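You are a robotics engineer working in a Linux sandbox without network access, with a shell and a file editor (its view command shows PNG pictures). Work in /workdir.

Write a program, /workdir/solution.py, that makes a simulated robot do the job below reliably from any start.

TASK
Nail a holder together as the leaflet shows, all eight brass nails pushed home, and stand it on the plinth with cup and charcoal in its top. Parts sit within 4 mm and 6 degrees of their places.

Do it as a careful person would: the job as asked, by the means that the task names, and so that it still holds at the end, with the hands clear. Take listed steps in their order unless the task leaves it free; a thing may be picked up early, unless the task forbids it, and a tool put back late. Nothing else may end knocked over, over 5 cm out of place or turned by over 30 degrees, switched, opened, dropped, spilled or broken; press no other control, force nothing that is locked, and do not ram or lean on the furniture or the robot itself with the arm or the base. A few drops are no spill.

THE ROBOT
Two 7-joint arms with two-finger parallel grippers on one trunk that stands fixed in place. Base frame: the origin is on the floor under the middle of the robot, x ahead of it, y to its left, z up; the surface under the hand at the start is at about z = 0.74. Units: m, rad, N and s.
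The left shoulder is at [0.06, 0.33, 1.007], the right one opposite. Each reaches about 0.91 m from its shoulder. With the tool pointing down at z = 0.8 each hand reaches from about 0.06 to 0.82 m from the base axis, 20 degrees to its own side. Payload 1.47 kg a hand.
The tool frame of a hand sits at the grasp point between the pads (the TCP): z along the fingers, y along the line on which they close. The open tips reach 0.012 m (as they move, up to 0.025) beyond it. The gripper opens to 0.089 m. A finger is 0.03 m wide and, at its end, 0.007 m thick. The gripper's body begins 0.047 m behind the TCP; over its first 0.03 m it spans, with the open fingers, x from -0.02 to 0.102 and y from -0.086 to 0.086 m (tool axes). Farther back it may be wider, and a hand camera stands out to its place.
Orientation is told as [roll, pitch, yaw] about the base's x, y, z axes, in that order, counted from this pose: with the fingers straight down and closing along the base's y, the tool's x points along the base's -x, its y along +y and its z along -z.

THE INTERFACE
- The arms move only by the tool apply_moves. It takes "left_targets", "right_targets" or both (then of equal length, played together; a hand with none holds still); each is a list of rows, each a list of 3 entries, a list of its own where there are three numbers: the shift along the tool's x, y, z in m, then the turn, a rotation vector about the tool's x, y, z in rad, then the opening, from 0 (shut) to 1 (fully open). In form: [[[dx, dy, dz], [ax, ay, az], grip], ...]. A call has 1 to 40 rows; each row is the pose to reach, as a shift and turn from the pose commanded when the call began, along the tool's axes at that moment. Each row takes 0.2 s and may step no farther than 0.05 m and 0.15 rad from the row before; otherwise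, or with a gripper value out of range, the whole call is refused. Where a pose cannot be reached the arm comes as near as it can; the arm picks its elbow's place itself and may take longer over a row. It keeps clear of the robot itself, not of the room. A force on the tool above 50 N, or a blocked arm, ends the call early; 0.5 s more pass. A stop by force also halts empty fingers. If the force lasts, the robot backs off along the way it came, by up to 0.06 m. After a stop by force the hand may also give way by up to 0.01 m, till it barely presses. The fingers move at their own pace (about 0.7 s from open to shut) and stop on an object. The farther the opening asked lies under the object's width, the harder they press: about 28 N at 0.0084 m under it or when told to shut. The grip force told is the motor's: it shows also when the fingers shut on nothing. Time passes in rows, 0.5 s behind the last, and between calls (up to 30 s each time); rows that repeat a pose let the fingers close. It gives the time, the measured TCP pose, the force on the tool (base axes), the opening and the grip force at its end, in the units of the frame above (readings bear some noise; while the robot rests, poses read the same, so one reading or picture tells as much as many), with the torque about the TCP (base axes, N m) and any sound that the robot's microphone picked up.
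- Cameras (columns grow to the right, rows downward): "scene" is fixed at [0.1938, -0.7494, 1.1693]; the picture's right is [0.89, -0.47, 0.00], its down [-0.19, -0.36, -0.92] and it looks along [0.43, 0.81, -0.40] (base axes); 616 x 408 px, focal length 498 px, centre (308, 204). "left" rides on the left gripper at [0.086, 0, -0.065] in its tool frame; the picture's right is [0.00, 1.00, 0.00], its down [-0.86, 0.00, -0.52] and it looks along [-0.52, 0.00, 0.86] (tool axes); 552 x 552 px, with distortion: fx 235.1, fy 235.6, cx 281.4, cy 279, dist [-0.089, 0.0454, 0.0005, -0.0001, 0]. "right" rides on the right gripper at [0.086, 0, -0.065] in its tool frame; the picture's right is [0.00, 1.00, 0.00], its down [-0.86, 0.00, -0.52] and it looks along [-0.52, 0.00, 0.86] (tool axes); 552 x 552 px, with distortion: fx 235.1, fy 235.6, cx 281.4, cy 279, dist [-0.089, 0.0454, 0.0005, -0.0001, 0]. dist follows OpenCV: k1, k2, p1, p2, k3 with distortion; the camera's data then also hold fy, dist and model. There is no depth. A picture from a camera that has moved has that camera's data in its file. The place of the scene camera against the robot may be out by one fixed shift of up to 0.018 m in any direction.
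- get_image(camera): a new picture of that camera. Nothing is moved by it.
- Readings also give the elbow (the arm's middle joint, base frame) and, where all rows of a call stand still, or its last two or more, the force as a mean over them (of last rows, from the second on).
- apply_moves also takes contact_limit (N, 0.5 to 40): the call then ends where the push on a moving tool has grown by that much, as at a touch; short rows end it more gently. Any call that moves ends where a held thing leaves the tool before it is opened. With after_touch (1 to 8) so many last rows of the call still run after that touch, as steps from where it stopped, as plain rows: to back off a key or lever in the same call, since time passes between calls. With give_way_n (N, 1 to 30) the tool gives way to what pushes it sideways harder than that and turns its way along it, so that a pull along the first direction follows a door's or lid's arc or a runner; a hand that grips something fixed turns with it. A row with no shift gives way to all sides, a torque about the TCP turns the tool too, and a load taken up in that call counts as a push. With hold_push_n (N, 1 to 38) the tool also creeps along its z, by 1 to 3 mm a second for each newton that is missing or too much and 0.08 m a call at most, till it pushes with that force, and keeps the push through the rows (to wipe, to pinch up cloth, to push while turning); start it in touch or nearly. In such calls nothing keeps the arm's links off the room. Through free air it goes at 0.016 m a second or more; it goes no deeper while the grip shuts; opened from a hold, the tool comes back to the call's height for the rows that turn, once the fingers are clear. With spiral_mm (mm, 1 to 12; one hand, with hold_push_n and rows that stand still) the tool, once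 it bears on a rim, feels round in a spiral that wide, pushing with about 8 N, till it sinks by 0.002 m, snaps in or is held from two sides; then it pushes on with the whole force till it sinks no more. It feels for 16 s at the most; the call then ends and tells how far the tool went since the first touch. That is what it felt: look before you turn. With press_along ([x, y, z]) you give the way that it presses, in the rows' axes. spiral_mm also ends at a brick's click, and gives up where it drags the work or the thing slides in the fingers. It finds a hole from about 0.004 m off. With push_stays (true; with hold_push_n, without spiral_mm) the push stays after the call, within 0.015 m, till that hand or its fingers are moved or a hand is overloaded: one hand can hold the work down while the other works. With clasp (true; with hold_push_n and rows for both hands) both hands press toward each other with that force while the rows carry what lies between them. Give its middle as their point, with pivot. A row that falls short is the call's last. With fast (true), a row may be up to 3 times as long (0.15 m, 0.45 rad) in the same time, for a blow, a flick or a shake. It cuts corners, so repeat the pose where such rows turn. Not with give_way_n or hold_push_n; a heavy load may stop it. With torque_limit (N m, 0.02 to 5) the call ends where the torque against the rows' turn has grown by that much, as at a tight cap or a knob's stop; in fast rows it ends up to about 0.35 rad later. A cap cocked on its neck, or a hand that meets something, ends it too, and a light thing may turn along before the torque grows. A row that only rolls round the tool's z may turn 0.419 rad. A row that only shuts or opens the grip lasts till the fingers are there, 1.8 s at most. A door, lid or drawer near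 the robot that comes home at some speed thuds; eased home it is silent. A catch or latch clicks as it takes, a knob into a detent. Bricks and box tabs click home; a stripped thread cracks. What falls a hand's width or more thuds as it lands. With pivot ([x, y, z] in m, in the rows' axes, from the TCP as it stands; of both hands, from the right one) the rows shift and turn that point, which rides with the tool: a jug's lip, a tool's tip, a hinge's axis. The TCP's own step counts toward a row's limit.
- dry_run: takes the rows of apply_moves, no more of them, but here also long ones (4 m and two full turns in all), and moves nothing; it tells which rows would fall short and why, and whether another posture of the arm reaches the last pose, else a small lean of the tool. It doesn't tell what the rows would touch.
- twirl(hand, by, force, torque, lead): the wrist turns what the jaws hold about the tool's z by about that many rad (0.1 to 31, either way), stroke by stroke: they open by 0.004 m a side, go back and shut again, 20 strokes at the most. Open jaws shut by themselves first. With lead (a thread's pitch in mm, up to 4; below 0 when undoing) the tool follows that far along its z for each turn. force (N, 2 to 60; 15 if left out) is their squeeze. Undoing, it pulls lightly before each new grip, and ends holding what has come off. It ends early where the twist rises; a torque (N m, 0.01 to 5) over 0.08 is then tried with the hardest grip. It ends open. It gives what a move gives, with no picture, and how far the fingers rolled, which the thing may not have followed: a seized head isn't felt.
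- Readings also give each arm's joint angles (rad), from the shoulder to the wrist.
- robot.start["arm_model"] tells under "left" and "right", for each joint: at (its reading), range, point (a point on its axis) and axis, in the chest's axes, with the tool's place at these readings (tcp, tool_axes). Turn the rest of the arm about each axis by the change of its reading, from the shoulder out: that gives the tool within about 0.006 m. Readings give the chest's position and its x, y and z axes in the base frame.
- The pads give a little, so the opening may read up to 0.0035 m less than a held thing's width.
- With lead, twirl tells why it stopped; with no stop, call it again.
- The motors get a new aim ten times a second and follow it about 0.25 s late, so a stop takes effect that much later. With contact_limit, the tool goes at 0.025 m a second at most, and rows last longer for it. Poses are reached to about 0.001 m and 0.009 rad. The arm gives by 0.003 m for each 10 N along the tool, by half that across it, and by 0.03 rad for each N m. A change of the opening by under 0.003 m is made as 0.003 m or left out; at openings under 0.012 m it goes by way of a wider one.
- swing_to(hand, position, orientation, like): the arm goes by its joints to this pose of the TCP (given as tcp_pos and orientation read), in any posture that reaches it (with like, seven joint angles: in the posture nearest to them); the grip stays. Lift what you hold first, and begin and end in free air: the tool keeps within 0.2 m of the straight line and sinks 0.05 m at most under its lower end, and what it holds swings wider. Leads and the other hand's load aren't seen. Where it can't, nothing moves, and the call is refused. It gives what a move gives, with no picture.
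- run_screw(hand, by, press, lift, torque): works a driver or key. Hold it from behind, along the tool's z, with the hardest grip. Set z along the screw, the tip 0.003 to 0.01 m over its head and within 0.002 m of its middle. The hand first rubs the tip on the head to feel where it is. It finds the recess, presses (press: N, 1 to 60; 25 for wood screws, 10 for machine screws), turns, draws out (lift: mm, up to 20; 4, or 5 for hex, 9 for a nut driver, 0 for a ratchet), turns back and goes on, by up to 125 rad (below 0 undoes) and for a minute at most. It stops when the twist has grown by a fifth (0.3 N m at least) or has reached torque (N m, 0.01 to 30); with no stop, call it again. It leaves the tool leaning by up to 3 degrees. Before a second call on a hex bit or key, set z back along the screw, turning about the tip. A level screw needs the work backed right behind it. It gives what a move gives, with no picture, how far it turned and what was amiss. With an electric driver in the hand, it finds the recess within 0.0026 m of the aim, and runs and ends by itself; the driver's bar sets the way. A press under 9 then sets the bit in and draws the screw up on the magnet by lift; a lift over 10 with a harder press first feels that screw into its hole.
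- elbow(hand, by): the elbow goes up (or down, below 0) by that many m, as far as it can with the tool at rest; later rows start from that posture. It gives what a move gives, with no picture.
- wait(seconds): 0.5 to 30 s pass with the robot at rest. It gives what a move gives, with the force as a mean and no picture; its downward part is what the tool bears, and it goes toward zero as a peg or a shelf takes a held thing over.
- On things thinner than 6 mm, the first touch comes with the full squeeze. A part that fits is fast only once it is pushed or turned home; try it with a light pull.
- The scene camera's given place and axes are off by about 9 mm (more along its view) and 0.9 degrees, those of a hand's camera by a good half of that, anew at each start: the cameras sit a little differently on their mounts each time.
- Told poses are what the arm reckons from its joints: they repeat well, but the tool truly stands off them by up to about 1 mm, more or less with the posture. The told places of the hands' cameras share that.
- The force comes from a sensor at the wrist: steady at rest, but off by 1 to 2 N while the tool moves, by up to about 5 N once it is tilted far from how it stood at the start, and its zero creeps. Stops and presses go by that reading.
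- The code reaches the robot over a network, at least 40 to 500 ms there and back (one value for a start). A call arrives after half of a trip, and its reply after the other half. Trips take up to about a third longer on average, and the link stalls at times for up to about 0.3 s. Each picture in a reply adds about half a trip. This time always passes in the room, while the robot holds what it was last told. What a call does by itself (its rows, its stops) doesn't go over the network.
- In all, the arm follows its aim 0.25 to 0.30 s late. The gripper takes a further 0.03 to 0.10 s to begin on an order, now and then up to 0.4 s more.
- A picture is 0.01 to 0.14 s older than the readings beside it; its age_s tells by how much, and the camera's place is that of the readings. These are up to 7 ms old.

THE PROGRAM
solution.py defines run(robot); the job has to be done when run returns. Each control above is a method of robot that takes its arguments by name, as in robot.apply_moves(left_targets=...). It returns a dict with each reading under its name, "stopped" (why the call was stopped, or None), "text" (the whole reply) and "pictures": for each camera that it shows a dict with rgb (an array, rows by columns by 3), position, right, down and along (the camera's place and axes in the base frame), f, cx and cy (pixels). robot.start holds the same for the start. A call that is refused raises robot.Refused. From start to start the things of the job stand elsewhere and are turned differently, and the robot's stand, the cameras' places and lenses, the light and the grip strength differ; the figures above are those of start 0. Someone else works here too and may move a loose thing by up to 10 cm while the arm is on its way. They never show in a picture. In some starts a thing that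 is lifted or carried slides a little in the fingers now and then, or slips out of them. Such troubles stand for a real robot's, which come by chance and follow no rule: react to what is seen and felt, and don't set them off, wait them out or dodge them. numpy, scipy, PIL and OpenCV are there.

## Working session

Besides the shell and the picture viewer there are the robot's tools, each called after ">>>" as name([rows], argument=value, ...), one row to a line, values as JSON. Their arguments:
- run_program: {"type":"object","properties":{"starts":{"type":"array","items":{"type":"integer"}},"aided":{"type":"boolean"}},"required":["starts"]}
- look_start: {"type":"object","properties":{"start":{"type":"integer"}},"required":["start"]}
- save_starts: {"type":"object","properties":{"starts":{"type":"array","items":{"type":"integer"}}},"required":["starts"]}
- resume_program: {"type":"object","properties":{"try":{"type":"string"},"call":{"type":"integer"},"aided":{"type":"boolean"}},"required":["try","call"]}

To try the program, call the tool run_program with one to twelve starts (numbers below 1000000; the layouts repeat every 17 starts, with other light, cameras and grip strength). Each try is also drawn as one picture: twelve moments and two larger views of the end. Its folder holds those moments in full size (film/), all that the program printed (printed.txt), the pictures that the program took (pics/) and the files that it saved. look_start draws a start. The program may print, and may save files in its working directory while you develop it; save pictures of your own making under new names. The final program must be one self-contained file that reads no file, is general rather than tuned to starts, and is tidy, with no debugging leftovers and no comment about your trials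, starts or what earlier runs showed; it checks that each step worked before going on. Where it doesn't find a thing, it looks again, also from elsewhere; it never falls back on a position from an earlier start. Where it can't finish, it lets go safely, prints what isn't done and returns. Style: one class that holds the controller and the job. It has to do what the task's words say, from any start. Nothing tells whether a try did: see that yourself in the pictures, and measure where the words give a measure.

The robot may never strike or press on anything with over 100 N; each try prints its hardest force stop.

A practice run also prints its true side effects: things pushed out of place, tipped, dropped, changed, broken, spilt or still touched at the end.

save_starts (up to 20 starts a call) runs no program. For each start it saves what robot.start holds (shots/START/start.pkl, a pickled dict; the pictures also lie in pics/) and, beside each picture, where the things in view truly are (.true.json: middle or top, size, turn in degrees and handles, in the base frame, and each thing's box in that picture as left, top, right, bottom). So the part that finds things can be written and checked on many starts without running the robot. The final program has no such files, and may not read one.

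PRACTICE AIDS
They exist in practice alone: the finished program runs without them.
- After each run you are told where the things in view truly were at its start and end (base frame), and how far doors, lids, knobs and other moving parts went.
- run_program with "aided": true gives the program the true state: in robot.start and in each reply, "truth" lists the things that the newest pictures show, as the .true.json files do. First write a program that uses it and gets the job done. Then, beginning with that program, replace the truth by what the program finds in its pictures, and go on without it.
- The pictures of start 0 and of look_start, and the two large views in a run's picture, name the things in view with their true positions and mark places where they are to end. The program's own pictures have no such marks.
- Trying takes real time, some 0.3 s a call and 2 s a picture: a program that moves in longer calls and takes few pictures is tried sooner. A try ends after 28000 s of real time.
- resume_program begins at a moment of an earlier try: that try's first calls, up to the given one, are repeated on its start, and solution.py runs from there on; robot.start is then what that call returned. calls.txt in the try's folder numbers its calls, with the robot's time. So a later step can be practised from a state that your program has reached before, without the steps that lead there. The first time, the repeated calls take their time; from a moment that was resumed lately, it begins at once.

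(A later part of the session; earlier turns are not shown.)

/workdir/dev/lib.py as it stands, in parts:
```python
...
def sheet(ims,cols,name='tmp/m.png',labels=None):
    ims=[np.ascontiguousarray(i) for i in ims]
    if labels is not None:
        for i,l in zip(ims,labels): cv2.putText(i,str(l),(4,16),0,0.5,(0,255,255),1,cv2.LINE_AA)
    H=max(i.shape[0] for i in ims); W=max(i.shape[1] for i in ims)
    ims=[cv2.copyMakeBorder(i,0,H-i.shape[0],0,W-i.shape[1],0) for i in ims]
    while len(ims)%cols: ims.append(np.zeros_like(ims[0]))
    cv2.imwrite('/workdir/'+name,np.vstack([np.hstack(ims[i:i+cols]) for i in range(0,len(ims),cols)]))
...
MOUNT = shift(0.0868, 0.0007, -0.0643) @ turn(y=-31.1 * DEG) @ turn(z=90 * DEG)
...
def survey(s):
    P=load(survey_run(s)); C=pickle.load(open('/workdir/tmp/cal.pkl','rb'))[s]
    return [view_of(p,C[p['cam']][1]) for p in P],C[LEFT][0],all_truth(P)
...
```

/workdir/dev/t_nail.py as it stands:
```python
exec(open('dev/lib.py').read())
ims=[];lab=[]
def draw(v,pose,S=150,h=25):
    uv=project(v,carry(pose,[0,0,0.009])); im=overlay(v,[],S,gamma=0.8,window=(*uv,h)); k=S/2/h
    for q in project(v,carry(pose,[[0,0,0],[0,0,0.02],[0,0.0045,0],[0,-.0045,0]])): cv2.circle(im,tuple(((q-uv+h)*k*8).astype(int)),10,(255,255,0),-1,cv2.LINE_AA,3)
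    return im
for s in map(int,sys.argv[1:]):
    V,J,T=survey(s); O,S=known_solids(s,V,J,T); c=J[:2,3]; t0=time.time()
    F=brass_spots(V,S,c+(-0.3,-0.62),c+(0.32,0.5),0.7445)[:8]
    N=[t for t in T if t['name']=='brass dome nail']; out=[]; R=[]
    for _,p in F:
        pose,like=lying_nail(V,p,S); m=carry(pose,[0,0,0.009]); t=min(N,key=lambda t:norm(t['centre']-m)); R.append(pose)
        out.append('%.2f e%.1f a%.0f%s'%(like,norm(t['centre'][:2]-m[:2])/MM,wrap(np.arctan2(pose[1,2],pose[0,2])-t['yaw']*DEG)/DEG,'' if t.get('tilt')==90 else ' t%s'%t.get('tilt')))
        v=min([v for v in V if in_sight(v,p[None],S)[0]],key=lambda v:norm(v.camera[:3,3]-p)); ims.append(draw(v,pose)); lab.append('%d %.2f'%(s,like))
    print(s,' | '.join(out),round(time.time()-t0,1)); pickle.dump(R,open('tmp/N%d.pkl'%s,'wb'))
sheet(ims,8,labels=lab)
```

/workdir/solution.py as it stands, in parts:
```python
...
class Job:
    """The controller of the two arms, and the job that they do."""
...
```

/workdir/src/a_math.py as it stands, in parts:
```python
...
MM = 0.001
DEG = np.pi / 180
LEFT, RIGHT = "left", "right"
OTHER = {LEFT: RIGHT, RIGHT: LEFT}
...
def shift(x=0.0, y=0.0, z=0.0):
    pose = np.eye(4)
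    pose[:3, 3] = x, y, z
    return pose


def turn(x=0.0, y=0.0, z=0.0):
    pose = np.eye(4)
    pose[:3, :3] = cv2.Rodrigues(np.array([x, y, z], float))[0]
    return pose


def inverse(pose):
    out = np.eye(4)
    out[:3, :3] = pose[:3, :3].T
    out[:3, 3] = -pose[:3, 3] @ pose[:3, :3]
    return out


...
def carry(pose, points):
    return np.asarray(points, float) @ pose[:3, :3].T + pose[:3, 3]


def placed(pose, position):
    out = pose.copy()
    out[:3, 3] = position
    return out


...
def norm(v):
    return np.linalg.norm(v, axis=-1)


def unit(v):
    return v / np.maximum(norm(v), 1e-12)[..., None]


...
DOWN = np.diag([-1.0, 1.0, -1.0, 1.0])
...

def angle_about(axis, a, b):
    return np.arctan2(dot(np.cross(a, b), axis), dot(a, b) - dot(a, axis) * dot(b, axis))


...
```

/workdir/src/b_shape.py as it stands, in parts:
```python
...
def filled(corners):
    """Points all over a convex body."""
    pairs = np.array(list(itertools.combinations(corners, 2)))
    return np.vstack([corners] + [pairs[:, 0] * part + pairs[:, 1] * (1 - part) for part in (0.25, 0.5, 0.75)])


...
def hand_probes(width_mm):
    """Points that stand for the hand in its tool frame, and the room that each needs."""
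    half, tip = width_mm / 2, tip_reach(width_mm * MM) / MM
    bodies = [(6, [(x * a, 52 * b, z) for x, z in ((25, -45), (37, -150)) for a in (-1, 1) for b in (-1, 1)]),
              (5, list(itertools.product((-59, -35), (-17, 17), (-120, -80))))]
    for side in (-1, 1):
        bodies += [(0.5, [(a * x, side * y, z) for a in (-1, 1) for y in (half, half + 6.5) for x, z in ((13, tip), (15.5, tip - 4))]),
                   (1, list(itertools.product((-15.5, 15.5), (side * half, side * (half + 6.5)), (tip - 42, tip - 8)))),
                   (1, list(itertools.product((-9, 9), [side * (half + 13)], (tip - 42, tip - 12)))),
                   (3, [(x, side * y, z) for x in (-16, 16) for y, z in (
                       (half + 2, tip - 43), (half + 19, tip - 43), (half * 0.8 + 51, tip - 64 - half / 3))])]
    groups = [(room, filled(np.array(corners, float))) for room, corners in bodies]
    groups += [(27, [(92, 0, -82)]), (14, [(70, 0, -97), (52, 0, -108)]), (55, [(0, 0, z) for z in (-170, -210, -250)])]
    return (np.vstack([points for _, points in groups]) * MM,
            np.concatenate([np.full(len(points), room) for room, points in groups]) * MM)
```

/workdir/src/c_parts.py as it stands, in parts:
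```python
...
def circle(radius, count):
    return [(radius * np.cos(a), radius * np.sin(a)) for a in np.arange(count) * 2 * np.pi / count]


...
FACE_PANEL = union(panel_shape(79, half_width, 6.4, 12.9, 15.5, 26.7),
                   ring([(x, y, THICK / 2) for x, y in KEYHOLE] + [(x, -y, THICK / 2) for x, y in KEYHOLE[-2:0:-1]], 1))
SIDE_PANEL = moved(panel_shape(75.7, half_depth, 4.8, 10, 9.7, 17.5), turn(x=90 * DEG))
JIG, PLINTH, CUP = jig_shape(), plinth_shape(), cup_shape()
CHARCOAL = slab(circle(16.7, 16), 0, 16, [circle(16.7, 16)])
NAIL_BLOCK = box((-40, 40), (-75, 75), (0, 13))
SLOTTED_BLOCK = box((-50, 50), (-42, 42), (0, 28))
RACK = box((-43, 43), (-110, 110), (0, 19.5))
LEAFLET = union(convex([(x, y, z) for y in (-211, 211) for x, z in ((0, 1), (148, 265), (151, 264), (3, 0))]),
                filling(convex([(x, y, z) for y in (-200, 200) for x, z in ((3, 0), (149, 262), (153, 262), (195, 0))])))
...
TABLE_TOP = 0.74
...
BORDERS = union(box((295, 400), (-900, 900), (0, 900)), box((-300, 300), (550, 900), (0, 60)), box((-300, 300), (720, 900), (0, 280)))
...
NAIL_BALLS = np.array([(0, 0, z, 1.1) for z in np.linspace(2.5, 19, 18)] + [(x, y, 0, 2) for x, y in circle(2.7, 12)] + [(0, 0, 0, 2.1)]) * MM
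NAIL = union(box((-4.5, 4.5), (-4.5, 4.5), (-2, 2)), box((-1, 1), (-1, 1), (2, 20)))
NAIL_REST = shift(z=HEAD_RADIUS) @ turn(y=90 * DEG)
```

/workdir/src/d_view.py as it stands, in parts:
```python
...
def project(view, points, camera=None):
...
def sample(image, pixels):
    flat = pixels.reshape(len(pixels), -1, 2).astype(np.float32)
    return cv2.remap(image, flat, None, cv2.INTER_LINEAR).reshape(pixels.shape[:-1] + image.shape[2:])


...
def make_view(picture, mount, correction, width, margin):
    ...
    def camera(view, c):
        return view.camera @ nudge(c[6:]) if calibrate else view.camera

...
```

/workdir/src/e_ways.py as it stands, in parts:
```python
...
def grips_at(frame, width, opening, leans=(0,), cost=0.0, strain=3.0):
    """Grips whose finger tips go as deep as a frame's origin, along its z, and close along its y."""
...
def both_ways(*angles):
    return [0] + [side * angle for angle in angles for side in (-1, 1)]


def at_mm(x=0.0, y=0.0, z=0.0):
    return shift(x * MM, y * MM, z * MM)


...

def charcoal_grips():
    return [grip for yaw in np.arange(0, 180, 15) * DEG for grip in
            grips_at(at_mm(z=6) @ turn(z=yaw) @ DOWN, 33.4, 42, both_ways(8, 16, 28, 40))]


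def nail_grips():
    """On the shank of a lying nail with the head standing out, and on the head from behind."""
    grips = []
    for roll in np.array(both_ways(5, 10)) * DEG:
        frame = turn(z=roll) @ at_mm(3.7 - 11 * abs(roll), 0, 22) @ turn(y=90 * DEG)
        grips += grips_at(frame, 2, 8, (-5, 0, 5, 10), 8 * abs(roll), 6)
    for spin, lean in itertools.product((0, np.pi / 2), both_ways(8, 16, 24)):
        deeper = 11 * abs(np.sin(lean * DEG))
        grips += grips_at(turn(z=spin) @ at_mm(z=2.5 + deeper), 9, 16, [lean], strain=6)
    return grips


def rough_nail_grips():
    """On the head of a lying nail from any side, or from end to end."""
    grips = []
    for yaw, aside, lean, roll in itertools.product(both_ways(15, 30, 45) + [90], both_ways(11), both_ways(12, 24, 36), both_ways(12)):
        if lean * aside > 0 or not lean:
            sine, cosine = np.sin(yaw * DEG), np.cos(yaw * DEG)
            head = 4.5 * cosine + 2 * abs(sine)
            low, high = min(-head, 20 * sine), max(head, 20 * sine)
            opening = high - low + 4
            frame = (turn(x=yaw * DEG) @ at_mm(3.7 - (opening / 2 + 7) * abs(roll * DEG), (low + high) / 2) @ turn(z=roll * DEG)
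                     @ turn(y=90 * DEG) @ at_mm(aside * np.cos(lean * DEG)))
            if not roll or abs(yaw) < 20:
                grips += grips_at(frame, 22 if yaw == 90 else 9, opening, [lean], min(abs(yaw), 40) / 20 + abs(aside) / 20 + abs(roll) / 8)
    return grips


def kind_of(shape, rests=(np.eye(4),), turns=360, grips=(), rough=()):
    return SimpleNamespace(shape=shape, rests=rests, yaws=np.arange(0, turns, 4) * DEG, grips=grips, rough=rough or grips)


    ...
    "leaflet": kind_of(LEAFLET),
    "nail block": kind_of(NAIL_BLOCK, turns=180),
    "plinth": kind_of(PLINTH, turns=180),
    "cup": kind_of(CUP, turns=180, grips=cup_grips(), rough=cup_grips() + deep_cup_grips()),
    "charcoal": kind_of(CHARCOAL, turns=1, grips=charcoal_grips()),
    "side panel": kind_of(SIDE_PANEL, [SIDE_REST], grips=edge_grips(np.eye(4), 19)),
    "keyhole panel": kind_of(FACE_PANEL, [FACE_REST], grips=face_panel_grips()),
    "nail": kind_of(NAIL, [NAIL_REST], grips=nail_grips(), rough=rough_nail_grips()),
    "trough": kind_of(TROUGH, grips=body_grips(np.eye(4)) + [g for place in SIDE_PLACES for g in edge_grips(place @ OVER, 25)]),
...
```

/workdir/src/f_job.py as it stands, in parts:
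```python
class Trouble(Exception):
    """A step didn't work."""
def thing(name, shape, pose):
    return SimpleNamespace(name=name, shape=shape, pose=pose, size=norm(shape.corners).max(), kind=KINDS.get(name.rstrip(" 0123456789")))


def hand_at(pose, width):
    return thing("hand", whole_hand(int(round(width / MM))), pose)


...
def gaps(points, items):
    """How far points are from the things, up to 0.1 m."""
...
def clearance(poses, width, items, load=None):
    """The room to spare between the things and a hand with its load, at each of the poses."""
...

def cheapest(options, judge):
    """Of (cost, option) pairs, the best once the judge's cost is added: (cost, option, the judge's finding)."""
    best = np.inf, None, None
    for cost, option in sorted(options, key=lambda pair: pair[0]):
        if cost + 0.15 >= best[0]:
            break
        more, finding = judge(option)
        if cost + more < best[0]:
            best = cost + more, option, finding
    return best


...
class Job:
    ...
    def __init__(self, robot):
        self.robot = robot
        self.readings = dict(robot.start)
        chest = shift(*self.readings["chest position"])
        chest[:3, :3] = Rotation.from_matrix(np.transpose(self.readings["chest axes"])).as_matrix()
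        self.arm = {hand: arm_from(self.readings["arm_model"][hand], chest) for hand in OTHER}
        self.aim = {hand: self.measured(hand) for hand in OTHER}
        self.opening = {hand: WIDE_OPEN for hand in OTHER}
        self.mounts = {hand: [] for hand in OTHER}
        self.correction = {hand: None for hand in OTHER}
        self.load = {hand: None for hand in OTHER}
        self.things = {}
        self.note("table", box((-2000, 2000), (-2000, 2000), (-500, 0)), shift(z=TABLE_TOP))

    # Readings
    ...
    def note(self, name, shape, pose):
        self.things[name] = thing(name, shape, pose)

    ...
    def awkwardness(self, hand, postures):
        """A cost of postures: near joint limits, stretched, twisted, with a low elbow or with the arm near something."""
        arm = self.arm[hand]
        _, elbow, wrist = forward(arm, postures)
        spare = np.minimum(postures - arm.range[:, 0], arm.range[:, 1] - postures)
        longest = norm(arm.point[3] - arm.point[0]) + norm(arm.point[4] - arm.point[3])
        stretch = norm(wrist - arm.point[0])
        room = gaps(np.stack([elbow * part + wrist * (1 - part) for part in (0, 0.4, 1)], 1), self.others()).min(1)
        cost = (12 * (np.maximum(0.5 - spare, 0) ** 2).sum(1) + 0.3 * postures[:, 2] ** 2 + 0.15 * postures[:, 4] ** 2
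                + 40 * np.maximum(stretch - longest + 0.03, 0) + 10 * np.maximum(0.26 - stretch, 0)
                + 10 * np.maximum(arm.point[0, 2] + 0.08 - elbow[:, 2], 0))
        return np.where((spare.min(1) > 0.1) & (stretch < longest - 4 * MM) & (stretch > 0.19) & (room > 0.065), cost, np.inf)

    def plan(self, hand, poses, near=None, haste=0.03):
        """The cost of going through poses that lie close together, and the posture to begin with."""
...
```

```bash
cd /workdir && python3 - <<'EOF'
s=open('src/e_ways.py').read()
a=s.index("def charcoal_grips"); b=s.index("def nail_grips")
s=s[:a]+'''def charcoal_grips(*leans):
    return grips_at(at_mm(z=6) @ DOWN, 33.4, 44, both_ways(*leans))


'''+s[b:]
s=s.replace('''    for spin, lean in itertools.product((0, np.pi / 2), both_ways(8, 16, 24)):
        deeper = 11 * abs(np.sin(lean * DEG))
        grips += grips_at(turn(z=spin) @ at_mm(z=2.5 + deeper), 9, 16, [lean], strain=6)''','''    for lean in both_ways(8, 16, 24):
        grips += grips_at(turn(z=90 * DEG) @ at_mm(z=3.5 + 11 * abs(np.sin(lean * DEG))), 9, 16, [lean], strain=6)''')
s=s.replace("at_mm(3.7 - 11 * abs(roll), 0, 22)","at_mm(3.7 - 11 * abs(roll), 0, 22.5)")
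s=s.replace("def kind_of(shape, rests=(np.eye(4),), turns=360, grips=(), rough=()):\n    return SimpleNamespace(shape=shape, rests=rests, yaws=np.arange(0, turns, 4) * DEG, grips=grips, rough=rough or grips)",
'''def kind_of(shape, rests=(np.eye(4),), period=360, grips=(), rough=()):
    """A kind of thing: how it may rest, after how many degrees it looks the same, its grips, and those that only serve to shift it."""
    return SimpleNamespace(shape=shape, rests=rests, yaws=np.arange(0, period, 4) * DEG, grips=grips, rough=rough or grips,
                           twins=[turn(z=yaw * DEG) for yaw in range(0, 180, period)])''')
s=s.replace("turns=180","period=180").replace("turns=1, grips=charcoal_grips()","period=15, grips=charcoal_grips(8, 16), rough=charcoal_grips(15, 30, 45)")
open('src/e_ways.py','w').write(s)
EOF
cat > src/h_handle.py <<'EOF'

    # Choosing hands and grips

    def ways(self, item, poses, grips):
        """The ways in which a hand can hold a thing at any of the (cost, pose) pairs, the best first."""
        ways, others = [], self.others(item.name, "table")
        for grip in grips:
            tools = [pose @ grip.tool for _, pose in poses]
            possible = clearance(tools, grip.opening, [self.things["table"]]) > -MM
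            if not possible.any() or clearance([grip.tool], grip.opening, [thing("", item.shape, np.eye(4))])[0] < -MM:
                continue
            for (cost, pose), tool, room in itertools.compress(zip(poses, tools, clearance(tools, grip.opening, others)), possible):
                for hand in OTHER if room > 0.5 * MM else ():
                    total = cost + grip.cost + max(0.0, 3 - room / (1.5 * MM)) + self.plan(hand, [shift(z=0.07) @ tool, tool], haste=0)[0]
                    if total < np.inf:
                        ways.append(SimpleNamespace(cost=total, hand=hand, grip=grip, pose=pose))
        return sorted(ways, key=lambda way: way.cost)

    def choose(self, item, targets, grips):
        """The best way to pick a thing up and the way to hold it at a target: the same grip, or two that allow a handover."""
        def judge(pair):
            pick, put = pair
            if pick.hand == put.hand:
                return 0, None
            giver = hand_at(pick.grip.tool, pick.grip.opening)
            return (0 if clearance([put.grip.tool], put.grip.opening, [giver])[0] > MM else np.inf), None

        picks = self.ways(item, [(0, item.pose @ twin) for twin in item.kind.twins], grips)
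        puts = self.ways(item, targets, grips) if picks else []
        return cheapest([(pick.cost + put.cost + 4 * (pick.hand != put.hand), (pick, put)) for pick in picks for put in puts
                         if pick.hand != put.hand or pick.grip is put.grip], judge)[1]

    def meeting(self, giver, grip):
        """Where a hand best holds out its load for its partner to take it with a grip."""
        taker, load, jig = OTHER[giver], self.load[giver], self.things["jig"].pose
        relative = load.pose @ grip.tool
        across = unit(relative[:3, 2] - [0, 0, 1]) * np.sign(self.arm[giver].point[0, 1])
        upright = placed(np.eye(4), -carry(relative, [0, 0, 0.02]))
        upright = turn(*unit(np.cross(across, [0, 1, 0])) * np.arccos(across[1])) @ upright
        options = []
        for x, y, z, yaw, roll, pitch in itertools.product((-0.14, -0.06, -0.22), (-0.08, 0.02), (0.1, 0.16, 0.22, 0.28),
                                                           both_ways(25), both_ways(25), range(0, 360, 30)):
            pose = shift(jig[0, 3] + x, y, TABLE_TOP + z) @ turn(z=yaw * DEG) @ turn(x=roll * DEG) @ turn(y=pitch * DEG) @ upright
            pointing = pose[:3, 2] + (pose @ relative)[:3, 2]
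            options.append((6 * abs(x + 0.12) + 5 * z + (abs(yaw) + abs(roll)) / 60 + norm(pointing) - pointing @ [0.4, 0, -0.9], pose))

        def judge(pose):
            taking = [pose @ relative @ shift(z=-0.06), pose @ relative]
            if min(clearance([pose], load.width, self.others(), load)[0], clearance(taking, grip.opening, self.others()).min()) < 0.04:
                return np.inf, None
            return self.plan(giver, [pose, pose @ shift(z=-0.05)], haste=0.01)[0] + self.plan(taker, taking, haste=0.01)[0] - 1, None

        cost, pose, _ = cheapest(options, judge)
        if cost == np.inf:
            raise Trouble(f"the hands can't meet to pass the {load.name}")
        return pose
EOF
cat >> dev/lib.py <<'EOF'
class _Fake:
    def __init__(s,n): s.start=pickle.load(open('/workdir/shots/%d/start.pkl'%n,'rb'))
def offline_job(s):
    self=Job(_Fake(s)); O=pickle.load(open('/workdir/tmp/O%d.pkl'%s,'rb')); n={}
    SH={'jig':JIG,'plinth':PLINTH,'cup':CUP,'charcoal':CHARCOAL,'nail block':NAIL_BLOCK,'slotted':SLOTTED_BLOCK,'rack':RACK,'leaflet':LEAFLET,'side':SIDE_PANEL,'face':FACE_PANEL}
    for k,p in O:
        n[k]=n.get(k,0)+1
        self.note({'side':'side panel %d'%n[k],'face':'keyhole panel %d'%n[k],'slotted':'slotted block'}.get(k,k),SH[k],p)
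    self.note('borders',BORDERS,self.things['jig'].pose)
    for i,p in enumerate(pickle.load(open('/workdir/tmp/N%d.pkl'%s,'rb'))): self.note('nail %d'%(i+1),NAIL,p)
    return self
Job.log=lambda *a:None
def eul(p): return '%s %s'%((p[:3,3]/MM).round(),(Rotation.from_matrix((p@DOWN)[:3,:3]).as_euler('xyz')/DEG).round())
EOF
(python3 dev/t_nail.py 0 1 2 3 4 5 6 7 8 > tmp/a.txt & python3 dev/t_nail.py 9 10 11 12 13 14 15 16 > tmp/b.txt; wait; cat tmp/a.txt tmp/b.txt)
cat > dev/t_ways.py <<'EOF'
exec(open('dev/lib.py').read())
for s in map(int,sys.argv[1:]):
    self=offline_job(s); out=[]; t0=time.time()
    for i in range(1,9):
        it=self.things['nail %d'%i]
        W=[w for w in self.ways(it,[(0,it.pose)],it.kind.grips) if w.hand==RIGHT]
        if W: out.append('%.1f'%W[0].cost); continue
        W=self.ways(it,[(0,it.pose)],it.kind.rough)
        rel=(inverse(self.things['jig'].pose)@it.pose)
        d='(%.0f,%.0f,%.0f)'%(rel[0,3]/MM,rel[1,3]/MM,np.arctan2(rel[1,2],rel[0,2])/DEG)
        out.append(d+('NONE' if not W else '[%s %.1f n%d mis%.0f tilt%.0f]'%(W[0].hand[0],W[0].cost,len(W),np.arcsin(abs(W[0].grip.tool[2,1]).clip(0,1))/DEG,np.arccos(W[0].grip.tool[0,2].clip(0,1))/DEG)))
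    print(s,' '.join(out),'t',round(time.time()-t0,1))
EOF
(python3 dev/t_ways.py 0 1 2 3 4 5 6 7 8 > tmp/a.txt & python3 dev/t_ways.py 9 10 11 12 13 14 15 16 > tmp/b.txt; wait; cat tmp/a.txt tmp/b.txt)
```

```text
0 0.91 e2.5 a1 | 0.90 e0.7 a-0 | 0.91 e1.1 a0 | 0.91 e1.6 a0 | 0.92 e1.5 a-0 | 0.90 e1.2 a-0 | 0.90 e1.5 a-1 | 0.92 e0.9 a1 3.4
1 0.92 e1.0 a-1 | 0.91 e1.1 a-0 | 0.91 e1.5 a-0 | 0.94 e1.3 a2 | 0.89 e1.1 a0 | 0.92 e1.4 a-0 | 0.92 e0.9 a-1 | 0.83 e0.5 a-1 3.1
2 0.89 e1.5 a-3 | 0.93 e1.0 a-1 | 0.93 e1.8 a-0 | 0.92 e1.9 a0 | 0.84 e0.6 a0 | 0.93 e1.0 a-3 | 0.85 e0.6 a-0 | 0.93 e1.1 a-1 2.9
3 0.85 e1.1 a-0 | 0.89 e1.7 a-1 | 0.88 e2.6 a-0 | 0.91 e2.6 a0 | 0.93 e1.5 a-2 | 0.90 e0.8 a1 | 0.86 e1.0 a1 | 0.87 e1.2 a2 3.6
4 0.92 e1.0 a1 | 0.89 e1.5 a-1 | 0.91 e1.0 a-0 | 0.87 e0.5 a0 | 0.92 e1.1 a-0 | 0.90 e0.4 a1 | 0.89 e1.6 a-1 | 0.82 e2.5 a-2 3.2
5 0.92 e1.3 a-0 | 0.91 e0.8 a-1 | 0.92 e0.7 a-0 | 0.92 e1.1 a0 | 0.91 e1.0 a1 | 0.91 e1.4 a1 | 0.88 e0.6 a-0 | 0.95 e14.7 a-130 3.1
6 0.90 e1.0 a-0 | 0.89 e0.6 a0 | 0.91 e0.3 a-0 | 0.90 e1.8 a-0 | 0.91 e1.7 a-2 | 0.91 e0.9 a-1 | 0.89 e0.9 a2 | 0.86 e2.5 a2 2.9
7 0.91 e0.7 a-0 | 0.92 e1.2 a0 | 0.89 e0.9 a-0 | 0.90 e1.3 a0 | 0.90 e0.4 a1 | 0.90 e1.4 a-0 | 0.91 e1.5 a0 | 0.90 e1.0 a-0 3.5
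8 0.88 e1.8 a-1 | 0.89 e2.0 a-0 | 0.84 e1.1 a-0 | 0.88 e2.3 a-0 | 0.88 e0.4 a1 | 0.92 e1.3 a1 | 0.85 e0.2 a-4 | 0.89 e1.3 a1 2.9
9 0.93 e0.9 a-1 | 0.89 e1.1 a1 | 0.93 e1.0 a-0 | 0.92 e1.1 a-0 | 0.92 e1.5 a-1 | 0.90 e0.6 a0 | 0.90 e1.1 a1 | 0.89 e1.3 a-1 3.7
10 0.91 e1.3 a-1 | 0.92 e0.5 a-1 | 0.72 e0.5 a0 | 0.88 e1.1 a1 | 0.85 e1.0 a1 | 0.91 e0.9 a1 | 0.88 e1.3 a0 | 0.83 e1.1 a-1 2.7
11 0.67 e1.6 a-1 | 0.62 e1.2 a-1 | 0.91 e1.9 a-1 | 0.90 e1.8 a1 | 0.89 e2.1 a0 | 0.90 e0.7 a-2 | 0.90 e1.6 a1 | 0.91 e0.6 a1 3.3
12 0.91 e0.8 a0 | 0.90 e0.6 a-1 | 0.90 e0.2 a0 | 0.91 e0.7 a-0 | 0.90 e1.2 a-0 | 0.93 e1.9 a-0 | 0.91 e1.3 a-1 | 0.86 e1.5 a-1 4.1
13 0.91 e1.8 a-0 | 0.89 e0.6 a-1 | 0.91 e1.8 a0 | 0.91 e1.4 a1 | 0.93 e0.1 a1 | 0.93 e1.2 a-0 | 0.88 e0.9 a-0 | 0.92 e1.3 a-0 2.9
14 0.93 e3.9 a1 | 0.90 e2.8 a0 | 0.92 e1.7 a-0 | 0.87 e1.8 a-1 | 0.91 e1.9 a1 | 0.91 e1.9 a-1 | 0.90 e2.9 a1 | 0.88 e1.0 a1 2.9
15 0.90 e1.2 a-1 | 0.87 e1.7 a0 | 0.85 e1.7 a53 t76 | 0.90 e1.3 a-0 | 0.86 e1.6 a0 | 0.84 e1.0 a2 | 0.90 e0.8 a1 | 0.90 e1.1 a-0 3.1
16 0.91 e1.9 a-0 | 0.90 e0.9 a0 | 0.92 e0.6 a-1 | 0.90 e1.1 a-1 | 0.91 e1.2 a1 | 0.85 e1.8 a1 | 0.92 e0.9 a0 | 0.90 e0.7 a-1 3.3
0 0.1 0.0 0.0 0.0 0.0 0.0 0.7 0.0 t 4.1
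1 0.0 0.0 (-56,-232,-119)[l 0.6 n220 mis0 tilt0] (-123,-115,-31)[r 1.3 n18 mis15 tilt0] 0.1 4.9 0.0 0.0 t 7.3
2 0.0 0.0 0.1 0.0 0.0 (100,-68,-119)NONE 0.6 (69,-158,-13)NONE t 5.9
3 3.2 0.0 2.0 0.1 0.0 0.0 0.1 0.0 t 4.7
4 0.0 0.0 0.0 (-204,-309,-16)[l 0.0 n360 mis0 tilt0] 0.0 0.0 0.0 0.1 t 8.7
5 0.7 0.7 0.7 0.1 0.6 0.0 0.0 (-122,-443,41)NONE t 6.5
6 0.1 1.5 0.0 0.2 0.6 1.3 0.0 0.3 t 6.2
7 1.3 0.0 0.1 0.0 0.1 0.6 0.0 2.1 t 5.4
8 0.1 0.1 0.3 0.0 1.8 (55,-165,39)[l 2.8 n16 mis0 tilt12] (-119,-72,60)NONE 0.0 t 5.8
9 0.6 0.7 0.1 0.0 0.0 1.2 0.0 0.0 t 5.0
10 0.0 0.0 0.0 0.0 0.0 2.9 0.0 0.5 t 3.0
11 0.0 0.0 0.0 0.0 0.0 (-64,-168,132)[l 0.6 n44 mis0 tilt0] 0.0 0.0 t 6.0
12 0.0 0.0 (-137,-128,69)[l 0.8 n132 mis15 tilt0] 0.0 1.6 (-122,32,38)[l 1.3 n10 mis15 tilt0] 0.8 (87,-156,-39)NONE t 5.2
13 (-143,-179,-126)[l 0.0 n272 mis0 tilt0] 0.0 0.1 (-43,-303,155)[l 0.0 n347 mis0 tilt0] (-178,-283,-60)[l 2.1 n68 mis30 tilt0] (196,-311,75)[r 2.4 n26 mis0 tilt12] 0.0 0.0 t 12.3
14 0.1 0.0 0.0 0.0 (93,-228,138)[r 0.6 n47 mis0 tilt0] 0.0 0.0 0.7 t 6.7
15 0.1 0.0 (-125,-190,-119)[l 1.3 n72 mis15 tilt0] 0.0 0.0 0.0 0.0 0.0 t 6.2
16 0.0 0.0 (4,-162,153)[r 3.4 n6 mis45 tilt0] 0.0 0.0 0.6 0.0 0.0 t 4.7
```

```bash
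cd /workdir && python3 - <<'EOF'
exec(open('dev/lib.py').read())
P=load('runs/004_start0'); print([(i,p['cam'],p.get('name')) for i,p in enumerate(P)]); print(P[0].keys())
S=pickle.load(open('shots/0/start.pkl','rb')); print(S['arm_model']['right']['range'])
EOF
grep -n "def run" -A40 runs/004_start0/solution.py | cut -c1-220
```

```text
[(0, 'left', None), (1, 'right', None), (2, 'scene', None), (3, 'left', None), (4, 'right', None), (5, 'left', None), (6, 'right', None), (7, 'scene', None), (8, 'left', None), (9, 'left', None), (10, 'left', None), (11, 'right', None), (12, 'left', None), (13, 'right', None), (14, 'left', None), (15, 'right', None), (16, 'left', None), (17, 'left', None), (18, 'left', None), (19, 'left', None), (20, 'left', None), (21, 'left', None), (22, 'left', None), (23, 'left', None), (24, 'left', None), (25, 'left', None)]
dict_keys(['position', 'right', 'down', 'along', 'f', 'cx', 'cy', 'fy', 'dist', 'model', 'age_s', 'rgb', 'name', 'cam', 'T', 'w', 'truth'])
[[-3.05433, 3.05433], [-2.02458, 2.05949], [-3.05433, 3.05433], [-0.05236, 3.15905], [-3.05433, 3.05433], [-1.65806, 3.10669], [-3.05433, 3.05433]]
184:def run(robot):
185-    b=B(robot); print(os.getcwd(), os.listdir('.')); t0=time.time()
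186-    rng=np.random.default_rng(0)
187-    b.swing(LEFT,shift(0.55,0.19,0.95)@turn(z=np.pi)@DOWN)
188-    base=b.cmd[LEFT]
189-    for i in range(4): b.move(LEFT,shift(*rng.normal(0,0.02,3))@base)
190-    b.move(LEFT); b.move(LEFT)
191-    for i in range(4): b.move(LEFT,shift(*rng.normal(0,0.02,3))@base,hold=2)
192-    b.move(LEFT,base)
193-    for i in range(6): b.move(LEFT,shift(0.0003*i,0,0)@base)
194-    for i in range(6): b.move(LEFT,shift(0.0015-0.0003*i,0.0003*i,0)@base)
195-    print('real',time.time()-t0)
196-    # hands look at each other
197-    HR=shift(0.38,0,1.0)@turn(x=45*DEG)@turn(z=90*DEG)@DOWN
198-    b.swing(RIGHT,HR); b.move(RIGHT,g=0)
199-    head=HR@shift(-0.022,0,0.020)
200-    HL=head@turn(y=90*DEG)@turn(z=-90*DEG)@shift(0,0,-0.023)
201-    print(HR.round(2),HL.round(2))
202-    b.swing(LEFT,HL@shift(0,0,-0.08)); b.pic(LEFT); b.pic(RIGHT); b.pic('scene')
203-    b.move(LEFT,HL@shift(0,0,-0.03),g=0.18); b.pic(LEFT); b.pic(RIGHT)
204-    print(robot.dry_run(left_targets=b.rows(LEFT,HL@shift(0,0,0.008),0.002))['text'])
205-    r=b.move(LEFT,HL,contact_limit=4); print(r['text'][-300:]); b.pic(LEFT); b.pic(RIGHT); b.pic('scene')
206-    b.move(LEFT,HL@shift(0,0,-0.1),g=1)
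207-    # side views of the right hand
208-    b.swing(RIGHT,shift(0.40,-0.08,0.9)@turn(z=180*DEG)@DOWN)
209-    b.swing(LEFT,aim([0.42,-0.08,0.97],0.26,270,-59)); b.pic(LEFT)
210-    b.swing(RIGHT,shift(0.40,-0.08,0.9)@turn(z=90*DEG)@DOWN); b.pic(LEFT)
211-    for g in (0.2,0.5,1): b.move(RIGHT,g=g); b.pic(LEFT); b.pic(RIGHT)
212-    b.swing(RIGHT,shift(0.40,-0.3,1.0)@turn(z=90*DEG)@DOWN)
213-    print('real',time.time()-t0)
214-    b.swing(LEFT,shift(0.5,0.19,1.0)@turn(z=270*DEG)@DOWN)
215-    for y in (0.195,0.045):
216-        for yaw in (350,270,180,90,20)[::1 if y>0.1 else -1]:
217-            b.swing(LEFT,shift(0.57,y,0.90)@turn(z=yaw*DEG)@DOWN); b.pic(LEFT)
218-    print('real',time.time()-t0)
```

```bash
cd /workdir && python3 - <<'EOF'
exec(open('dev/lib.py').read())
P=load('runs/004_start0'); C=pickle.load(open('tmp/cal.pkl','rb'))[0]
ims=[]
for i,yaw,ax,off in ((8,180,0,0),(9,90,1,0),(10,90,1,0)):
    v=make_view(P[i],MOUNT,C[LEFT][1],0.088,0.002); T=shift(0.40,-0.08,0.9)@turn(z=yaw*DEG)@DOWN
    k=0.3
    a,z=np.meshgrid(np.arange(-75,125 if ax==0 else 85,k),np.arange(-230,35,k)); G=np.zeros(a.shape+(3,)); G[...,ax]=a*MM; G[...,2]=z*MM
    im=(255*(sample(v.rgb,project(v,carry(T,G)))/255)**0.55).astype(np.uint8)[:,:,::-1].copy()
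    for t in range(-70,121,10):
        if t%20==0: cv2.putText(im,str(t),(int((t+75)/k)-12,12),0,0.4,(255,255,0))
        for u in range(-220,31,10): cv2.circle(im,(int((t+75)/k),int((u+230)/k)),1,(255,255,0),-1)
    for u in range(-220,31,20): cv2.putText(im,str(u),(0,int((u+230)/k)+4),0,0.4,(255,255,0))
    ims.append(im); print(carry(inverse(T),v.camera[:3,3]))
sheet(ims,3)
EOF
```

```text
[ 0.02450576 -0.26048419 -0.06767796]
[-0.26038129 -0.02440836 -0.06778135]
[-0.26038129 -0.02440836 -0.06768135]
```

View /workdir/tmp/m.png

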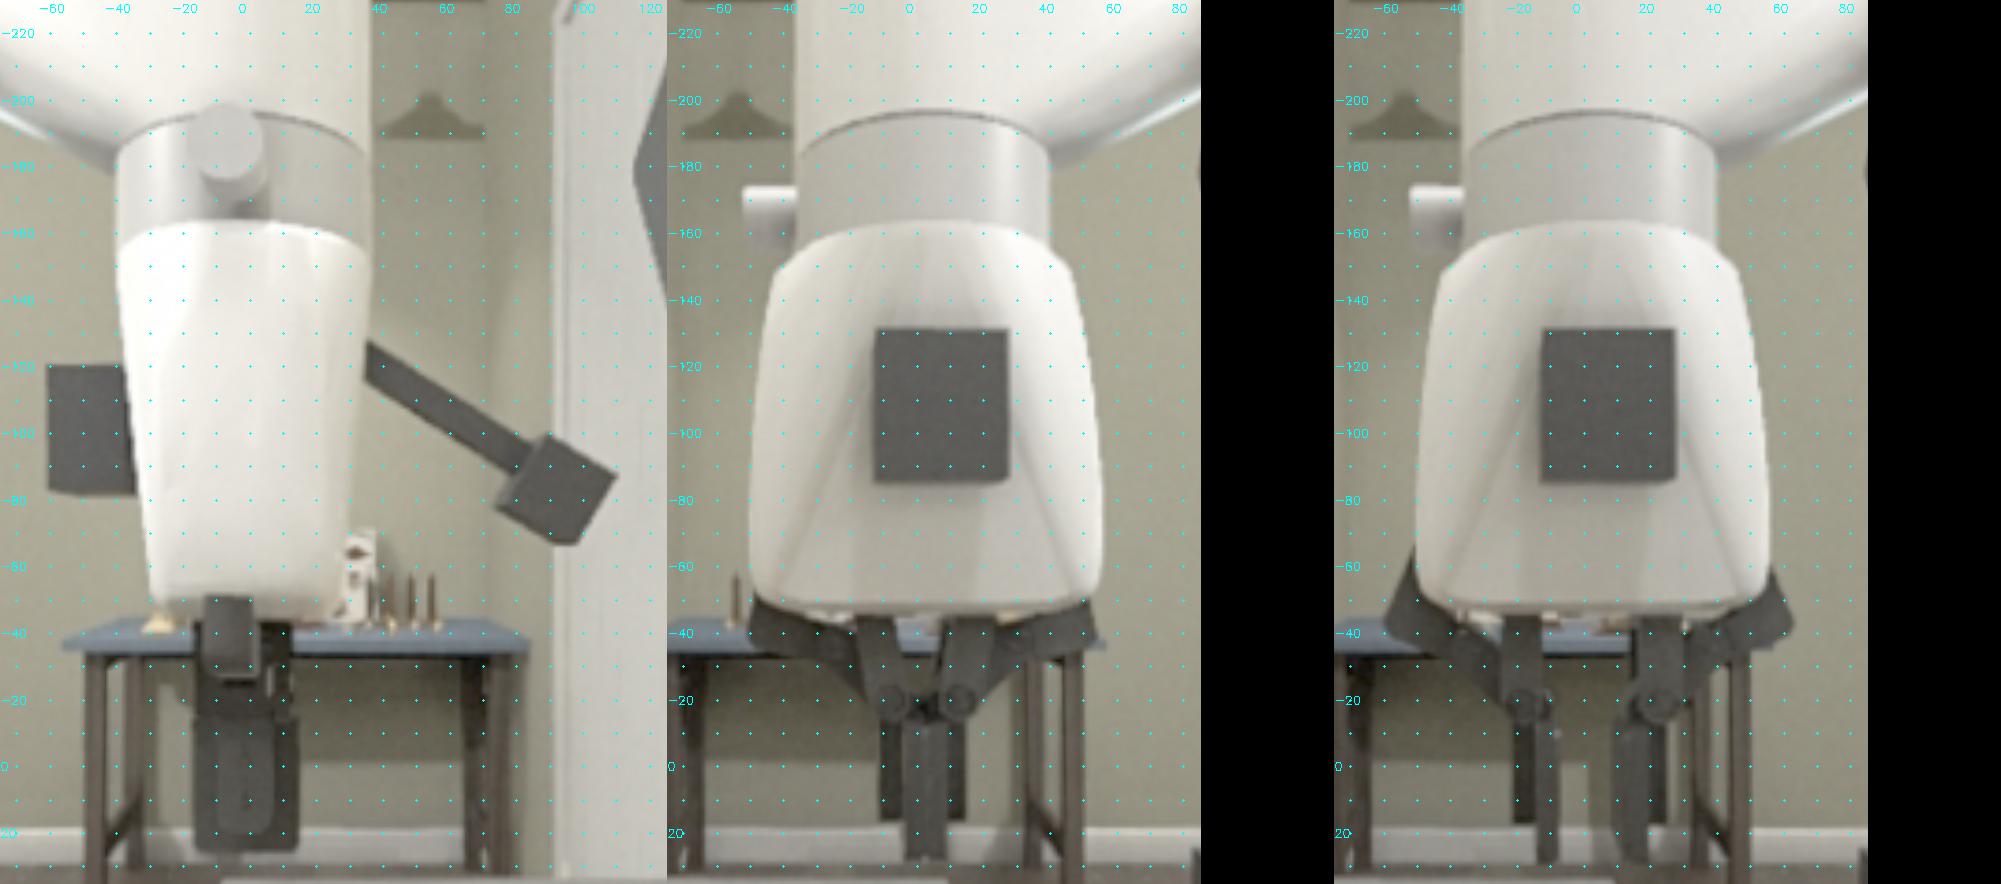

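```bash
cd /workdir && python3 - <<'EOF'
s=open('src/b_shape.py').read()
a=s.index("    bodies = [(6, [(x * a, 52"); b=s.index("    return (np.vstack([points for _, points in groups])")
s=s[:a]+'''    bodies = [(3, [(x * a, 51 * b, z) for x, z in ((22, -46), (37, -150)) for a in (-1, 1) for b in (-1, 1)]),
              (5, list(itertools.product((-57, -35), (-17, 17), (-120, -80))))]
    for side in (-1, 1):
        bodies += [(0, [(a * x, side * y, z) for a in (-1, 1) for y in (half, half + 7) for x, z in ((13, tip), (15.5, tip - 4))]),
                   (0.5, list(itertools.product((-15.5, 15.5), (side * half, side * (half + 7)), (tip - 42, tip - 8)))),
                   (0.5, list(itertools.product((-9, 9), [side * (half + 13)], (tip - 42, tip - 10)))),
                   (2, [(a * x, side * y, z) for a in (-1, 1) for x, y, z in (
                       (16, half + 2, tip - 42), (16, half + 18, tip - 42), (9, half * 0.8 + 51, tip - 59 - half / 2.5))])]
    groups = [(room, filled(np.array(corners, float))) for room, corners in bodies]
    groups += [(25, [(92, 0, -82)]), (14, [(70, 0, -100), (52, 0, -112)]), (54, [(0, 0, z) for z in (-170, -210, -250)])]
'''+s[b:]
open('src/b_shape.py','w').write(s)
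EOF
cat > tmp/d.py <<'EOF'
exec(open('dev/lib.py').read())
self=offline_job(8); it=self.things['nail 7']; J=self.things['jig'].pose
R=[]
for g in it.kind.rough:
    T=it.pose@g.tool
    R.append((clearance([T],g.opening,self.others(it.name,'table'))[0],clearance([T],g.opening,[self.things['table']])[0],clearance([T],g.opening,[it])[0],g.opening,eul(inverse(J)@T)))
for r in sorted(R,reverse=True)[:12]: print(np.round(np.array(r[:4])/MM,1),r[4])
EOF
python3 tmp/d.py
```

```text
[ 2.7  0.7  1.7 22.7] [-131.  -70.   26.] [-0. -0. 15.]
[ 0.4  0.7  1.7 14. ] [-130.  -76.   28.] [-12.  -0.  45.]
[ 0.4  0.7  1.7 14. ] [-130.  -76.   28.] [  12.    0. -135.]
[ 0.1 -1.2  1.2 14. ] [-127.  -72.   29.] [-15. -35.  53.]
[ 0.1 -1.2  1.2 14. ] [-127.  -72.   29.] [  15.   35. -127.]
[-0.2 -1.2  1.  13. ] [-126.  -74.   29.] [-15. -35.  68.]
[-0.2 -1.2  1.  13. ] [-126.  -74.   29.] [  15.   35. -112.]
[-0.4  0.2  1.5 14. ] [-127.  -72.   30.] [-12.  12.  42.]
[-0.8  0.2  0.9 13. ] [-126.  -74.   30.] [-12.  12.  57.]
[-1.4  0.2  1.9 14. ] [-125.  -76.   30.] [-12.  12.  72.]
[-1.4 -0.4  1.4 14. ] [-123.  -68.   30.] [-13. -23.  50.]
[-1.4 -0.4  1.4 14. ] [-123.  -68.   30.] [  13.   23. -130.]
```

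```bash
cd /workdir && python3 - <<'EOF'
s=open('src/e_ways.py').read()
a=s.index("def rough_nail_grips"); b=s.index("def kind_of")
s=s[:a]+'''def rough_nail_grips():
    """On the head of a lying nail from any side, or from end to end."""
    grips = []
    for yaw, aside, lean, roll in itertools.product(range(-75, 91, 15), both_ways(5, 10), both_ways(12, 24, 36), both_ways(12)):
        edge_height = 11 * abs(np.sin(lean * DEG)) - aside * np.tan(lean * DEG)
        if edge_height > 2.4 or roll and abs(yaw) > 30:
            continue
        balls = carry(turn(x=-yaw * DEG), NAIL_BALLS[:, :3]) / MM
        between = abs(balls[:, 2] + aside) < 18
        low, high = (balls[:, 1] - NAIL_BALLS[:, 3] / MM)[between].min(), (balls[:, 1] + NAIL_BALLS[:, 3] / MM)[between].max()
        opening = high - low + 4
        frame = (turn(x=yaw * DEG) @ at_mm(3.7 - (opening / 2 + 7) * abs(roll * DEG), (low + high) / 2) @ turn(z=roll * DEG)
                 @ turn(y=90 * DEG) @ at_mm(aside))
        cost = (1.5 if yaw == 90 else min(abs(yaw), 60) / 20) + abs(aside) / 20 + abs(roll) / 8 + max(edge_height, 0) / 3
        grips += grips_at(frame, 9, opening, [lean], cost)
    return grips


'''+s[b:]
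open('src/e_ways.py','w').write(s)
import pickle,numpy as np
exec(open('dev/lib.py').read())
R=pickle.load(open('tmp/N5.pkl','rb')); R[7]=shift(0.355,-0.322,0.74)@turn(z=171*DEG)@NAIL_REST@shift(z=-0.008); pickle.dump(R,open('tmp/N5.pkl','wb'))
EOF
(python3 dev/t_ways.py 1 2 5 8 > tmp/a.txt & python3 dev/t_ways.py 12 13 15 16 > tmp/b.txt; wait; cat tmp/a.txt tmp/b.txt)
```

```text
1 0.0 0.0 (-56,-232,-119)[l 0.3 n823 mis0 tilt0] (-123,-115,-31)[r 0.6 n114 mis0 tilt0] 0.1 1.8 0.0 0.0 t 18.4
2 0.0 0.0 0.1 0.0 0.0 (100,-68,-119)NONE 0.6 (69,-158,-13)[r 5.5 n2 mis75 tilt0] t 8.7
5 0.7 0.7 0.7 0.1 0.6 0.0 0.0 (-121,-444,171)NONE t 7.2
8 0.1 0.1 0.2 0.0 1.5 (55,-165,39)[r 2.8 n49 mis45 tilt0] (-119,-72,60)[r 3.5 n16 mis60 tilt0] 0.0 t 9.1
12 0.0 0.0 (-137,-128,69)[r 0.5 n621 mis0 tilt0] 0.0 2.0 (-122,32,38)[l 1.3 n47 mis15 tilt0] 0.8 (87,-156,-39)NONE t 13.7
13 (-143,-179,-126)[l 0.0 n1026 mis0 tilt0] 0.0 0.1 (-43,-303,155)[l 0.0 n1186 mis0 tilt0] (-178,-283,-60)[l 2.0 n172 mis30 tilt0] (196,-311,75)[r 2.4 n106 mis0 tilt12] 0.0 0.0 t 34.2
15 0.1 0.0 (-125,-190,-119)[l 1.3 n138 mis15 tilt0] 0.0 0.0 0.0 0.0 0.0 t 7.7
16 0.0 0.0 (4,-162,153)[r 3.5 n32 mis60 tilt0] 0.0 0.0 0.1 0.0 0.0 t 6.0
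```

```bash
cd /workdir && python3 - <<'EOF'
s=open('src/b_shape.py').read()
a=s.index("    bodies = [(3, [(x * a, 51"); b=s.index("    for side in (-1, 1):\n        bodies +=")
s=s[:a]+'''    bodies = [(1.5, [(x * a, 50 * b, z) for x, z in ((20, -47), (23, -77)) for a in (-1, 1) for b in (-1, 0, 1)]),
              (3, [(x * a, y * b, z) for x, y, z in ((27, 49, -95), (37, 42, -150)) for a in (-1, 1) for b in (-1, 1)]),
              (2, list(itertools.product((-56, -35), (-16, 16), (-118, -80.5))))]
'''+s[b:]
s=s.replace("(25, [(92, 0, -82)])","(24, [(89, 0, -82)])")
open('src/b_shape.py','w').write(s)
s=open('src/e_ways.py').read()
a=s.index("def rough_nail_grips"); b=s.index("def kind_of")
s=s[:a]+'''def rough_nail_grip(yaw, aside, lean, roll):
    """On the head of a lying nail from any side, or from end to end. Angles are in degrees, aside is in mm."""
    balls = carry(turn(x=-yaw * DEG), NAIL_BALLS[:, :3]) / MM
    between = abs(balls[:, 2] + aside) < 18
    low, high = (balls[:, 1] - NAIL_BALLS[:, 3] / MM)[between].min(), (balls[:, 1] + NAIL_BALLS[:, 3] / MM)[between].max()
    opening = high - low + 4
    lift = (opening / 2 + 7) * abs(roll * DEG)
    frame = turn(x=yaw * DEG) @ at_mm(3.7 - lift, (low + high) / 2) @ turn(z=roll * DEG) @ turn(y=90 * DEG) @ at_mm(aside)
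    too_high = 11 * abs(np.sin(lean * DEG)) - aside * np.tan(lean * DEG) + (opening + 5) * abs(roll * DEG)
    off_corner = max(abs(aside) - 11 * np.cos(lean * DEG) + 2, 0)
    askew = np.interp(abs((yaw + 90) % 180 - 90), (0, 20, 45, 70, 90), (0, 0.5, 3, 3, 1.5))
    return grips_at(frame, 4, opening, [lean], askew + (too_high / 2.5) ** 4 + (off_corner / 3) ** 2)[0]


'''+s[b:]
s=s.replace(", rough=rough_nail_grips())",")")
open('src/e_ways.py','w').write(s)
s=open('src/h_handle.py').read()
s=s.replace('''    def choose(self''','''    def rough_grips(self, item):
        """Grips that only serve to shift a thing. For a nail they are bred to fit in where it lies."""
        if item.shape is not NAIL:
            return item.kind.rough

        def fault(numbers):
            grip = rough_nail_grip(*numbers)
            tool = item.pose @ grip.tool
            beyond = min(overreach(arm, tool) for arm in self.arm.values()) + 0.02
            return grip.cost + squeeze(clearance([tool], grip.opening, near)[0]) + 100 * max(beyond, 0)

        near = [other for other in self.others(item.name, "table") if gaps(item.pose[None, :3, 3], [other])[0] < 0.1 or other.size > 0.1]
        kept = sorted(self.chance.uniform(-1, 1, (700, 4)) * (180, 12, 40, 12), key=fault)[:40]
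        for scale in (1, 0.7, 0.5, 0.35, 0.25):
            kept = [min([numbers, *(numbers + self.chance.normal(0, scale, (10, 4)) * (12, 3, 8, 4))], key=fault) for numbers in kept]
        return [rough_nail_grip(*numbers) for numbers in sorted(kept, key=fault)[:16]]

    def choose(self''')
s=s.replace("max(0.0, 3 - room / (1.5 * MM))","squeeze(room)").replace("if room > 0.5 * MM else","if room > 0.3 * MM else")
open('src/h_handle.py','w').write(s)
s=open('src/f_job.py').read()
s=s.replace('''def cheapest(''','''def squeeze(room):
    """The cost of having little room."""
    return np.interp(room / MM, (-100, 0, 1.5, 5), (200, 7, 2, 0))


def cheapest(''')
s=s.replace("        self.things = {}\n","        self.things = {}\n        self.chance = np.random.default_rng(0)\n")
open('src/f_job.py','w').write(s)
s=open('src/a_math.py').read()
s=s.replace('''def angle_about(''','''def longest(arm):
    return norm(arm.point[3] - arm.point[0]) + norm(arm.point[4] - arm.point[3])


def overreach(arm, pose):
    """By how much the arm is too short for a pose."""
    wrist, shoulder = carry(inverse(arm.tool), arm.point[4]), carry(inverse(pose), arm.point[0])
    return np.hypot(norm(shoulder[:2]) - norm(wrist[:2]), shoulder[2] - wrist[2]) - longest(arm)


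def angle_about(''')
open('src/a_math.py','w').write(s)
s=open('src/f_job.py').read()
s=s.replace("        longest = norm(arm.point[3] - arm.point[0]) + norm(arm.point[4] - arm.point[3])\n","").replace("stretch - longest + 0.03","stretch - longest(arm) + 0.03").replace("stretch < longest - 4","stretch < longest(arm) - 4")
open('src/f_job.py','w').write(s)
EOF
cat > dev/t_rough.py <<'EOF'
exec(open('dev/lib.py').read())
for a in sys.argv[1:]:
    s,i=map(int,a.split(':')); self=offline_job(s); it=self.things['nail %d'%i]; J=self.things['jig'].pose
    for k in range(3):
        t0=time.time(); W=self.ways(it,[(0,it.pose)],self.rough_grips(it))
        if not W: print(a,'NONE'); continue
        w=W[0]; T=it.pose@w.grip.tool
        print(a,len(W),w.hand,'cost %.1f grip %.1f room %.1f open %.0f mis %.0f'%(w.cost,w.grip.cost,clearance([T],w.grip.opening,self.others(it.name,'table'))[0]/MM,w.grip.opening/MM,np.arcsin(abs(w.grip.tool[2,1]).clip(0,1))/DEG),eul(inverse(J)@T),'head',(inverse(w.grip.tool)[:3,3]/MM).round(1),round(time.time()-t0,1))
EOF
(python3 dev/t_rough.py 2:6 2:8 5:8 16:3 > tmp/a.txt & python3 dev/t_rough.py 12:8 8:6 8:7 12:6 > tmp/b.txt; wait; cat tmp/a.txt tmp/b.txt)
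```

```text
2:6 2 left cost 7.8 grip 5.1 room 1.3 open 25 mis 63 [108. -74.  27.] [-3.  5. -2.] head [ 5.3  7.2 23.2] 6.6
2:6 NONE
12:8 NONE
12:8 NONE
12:8 NONE
8:6 32 left cost 1.4 grip 0.8 room 4.1 open 13 mis 19 [  49. -175.   26.] [ 0. -3. 57.] head [-10.4   0.   22.3] 6.9Traceback (most recent call last):
  File "/workdir/dev/t_rough.py", line 5, in <module>
    t0=time.time(); W=self.ways(it,[(0,it.pose)],self.rough_grips(it))
                                                 ~~~~~~~~~~~~~~~~^^^^
  File "<string>", line 1210, in rough_grips
  File "<string>", line 1202, in fault
  File "<string>", line 781, in rough_nail_grip
    return umr_minimum(a, axis, None, out, keepdims, initial, where)
ValueError: zero-size array to reduction operation minimum which has no identity
Traceback (most recent call last):
  File "/workdir/dev/t_rough.py", line 5, in <module>
    t0=time.time(); W=self.ways(it,[(0,it.pose)],self.rough_grips(it))
                                                 ~~~~~~~~~~~~~~~~^^^^
  File "<string>", line 1210, in rough_grips
  File "<string>", line 1202, in fault
  File "<string>", line 781, in rough_nail_grip
ValueError: zero-size array to reduction operation minimum which has no identity
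```

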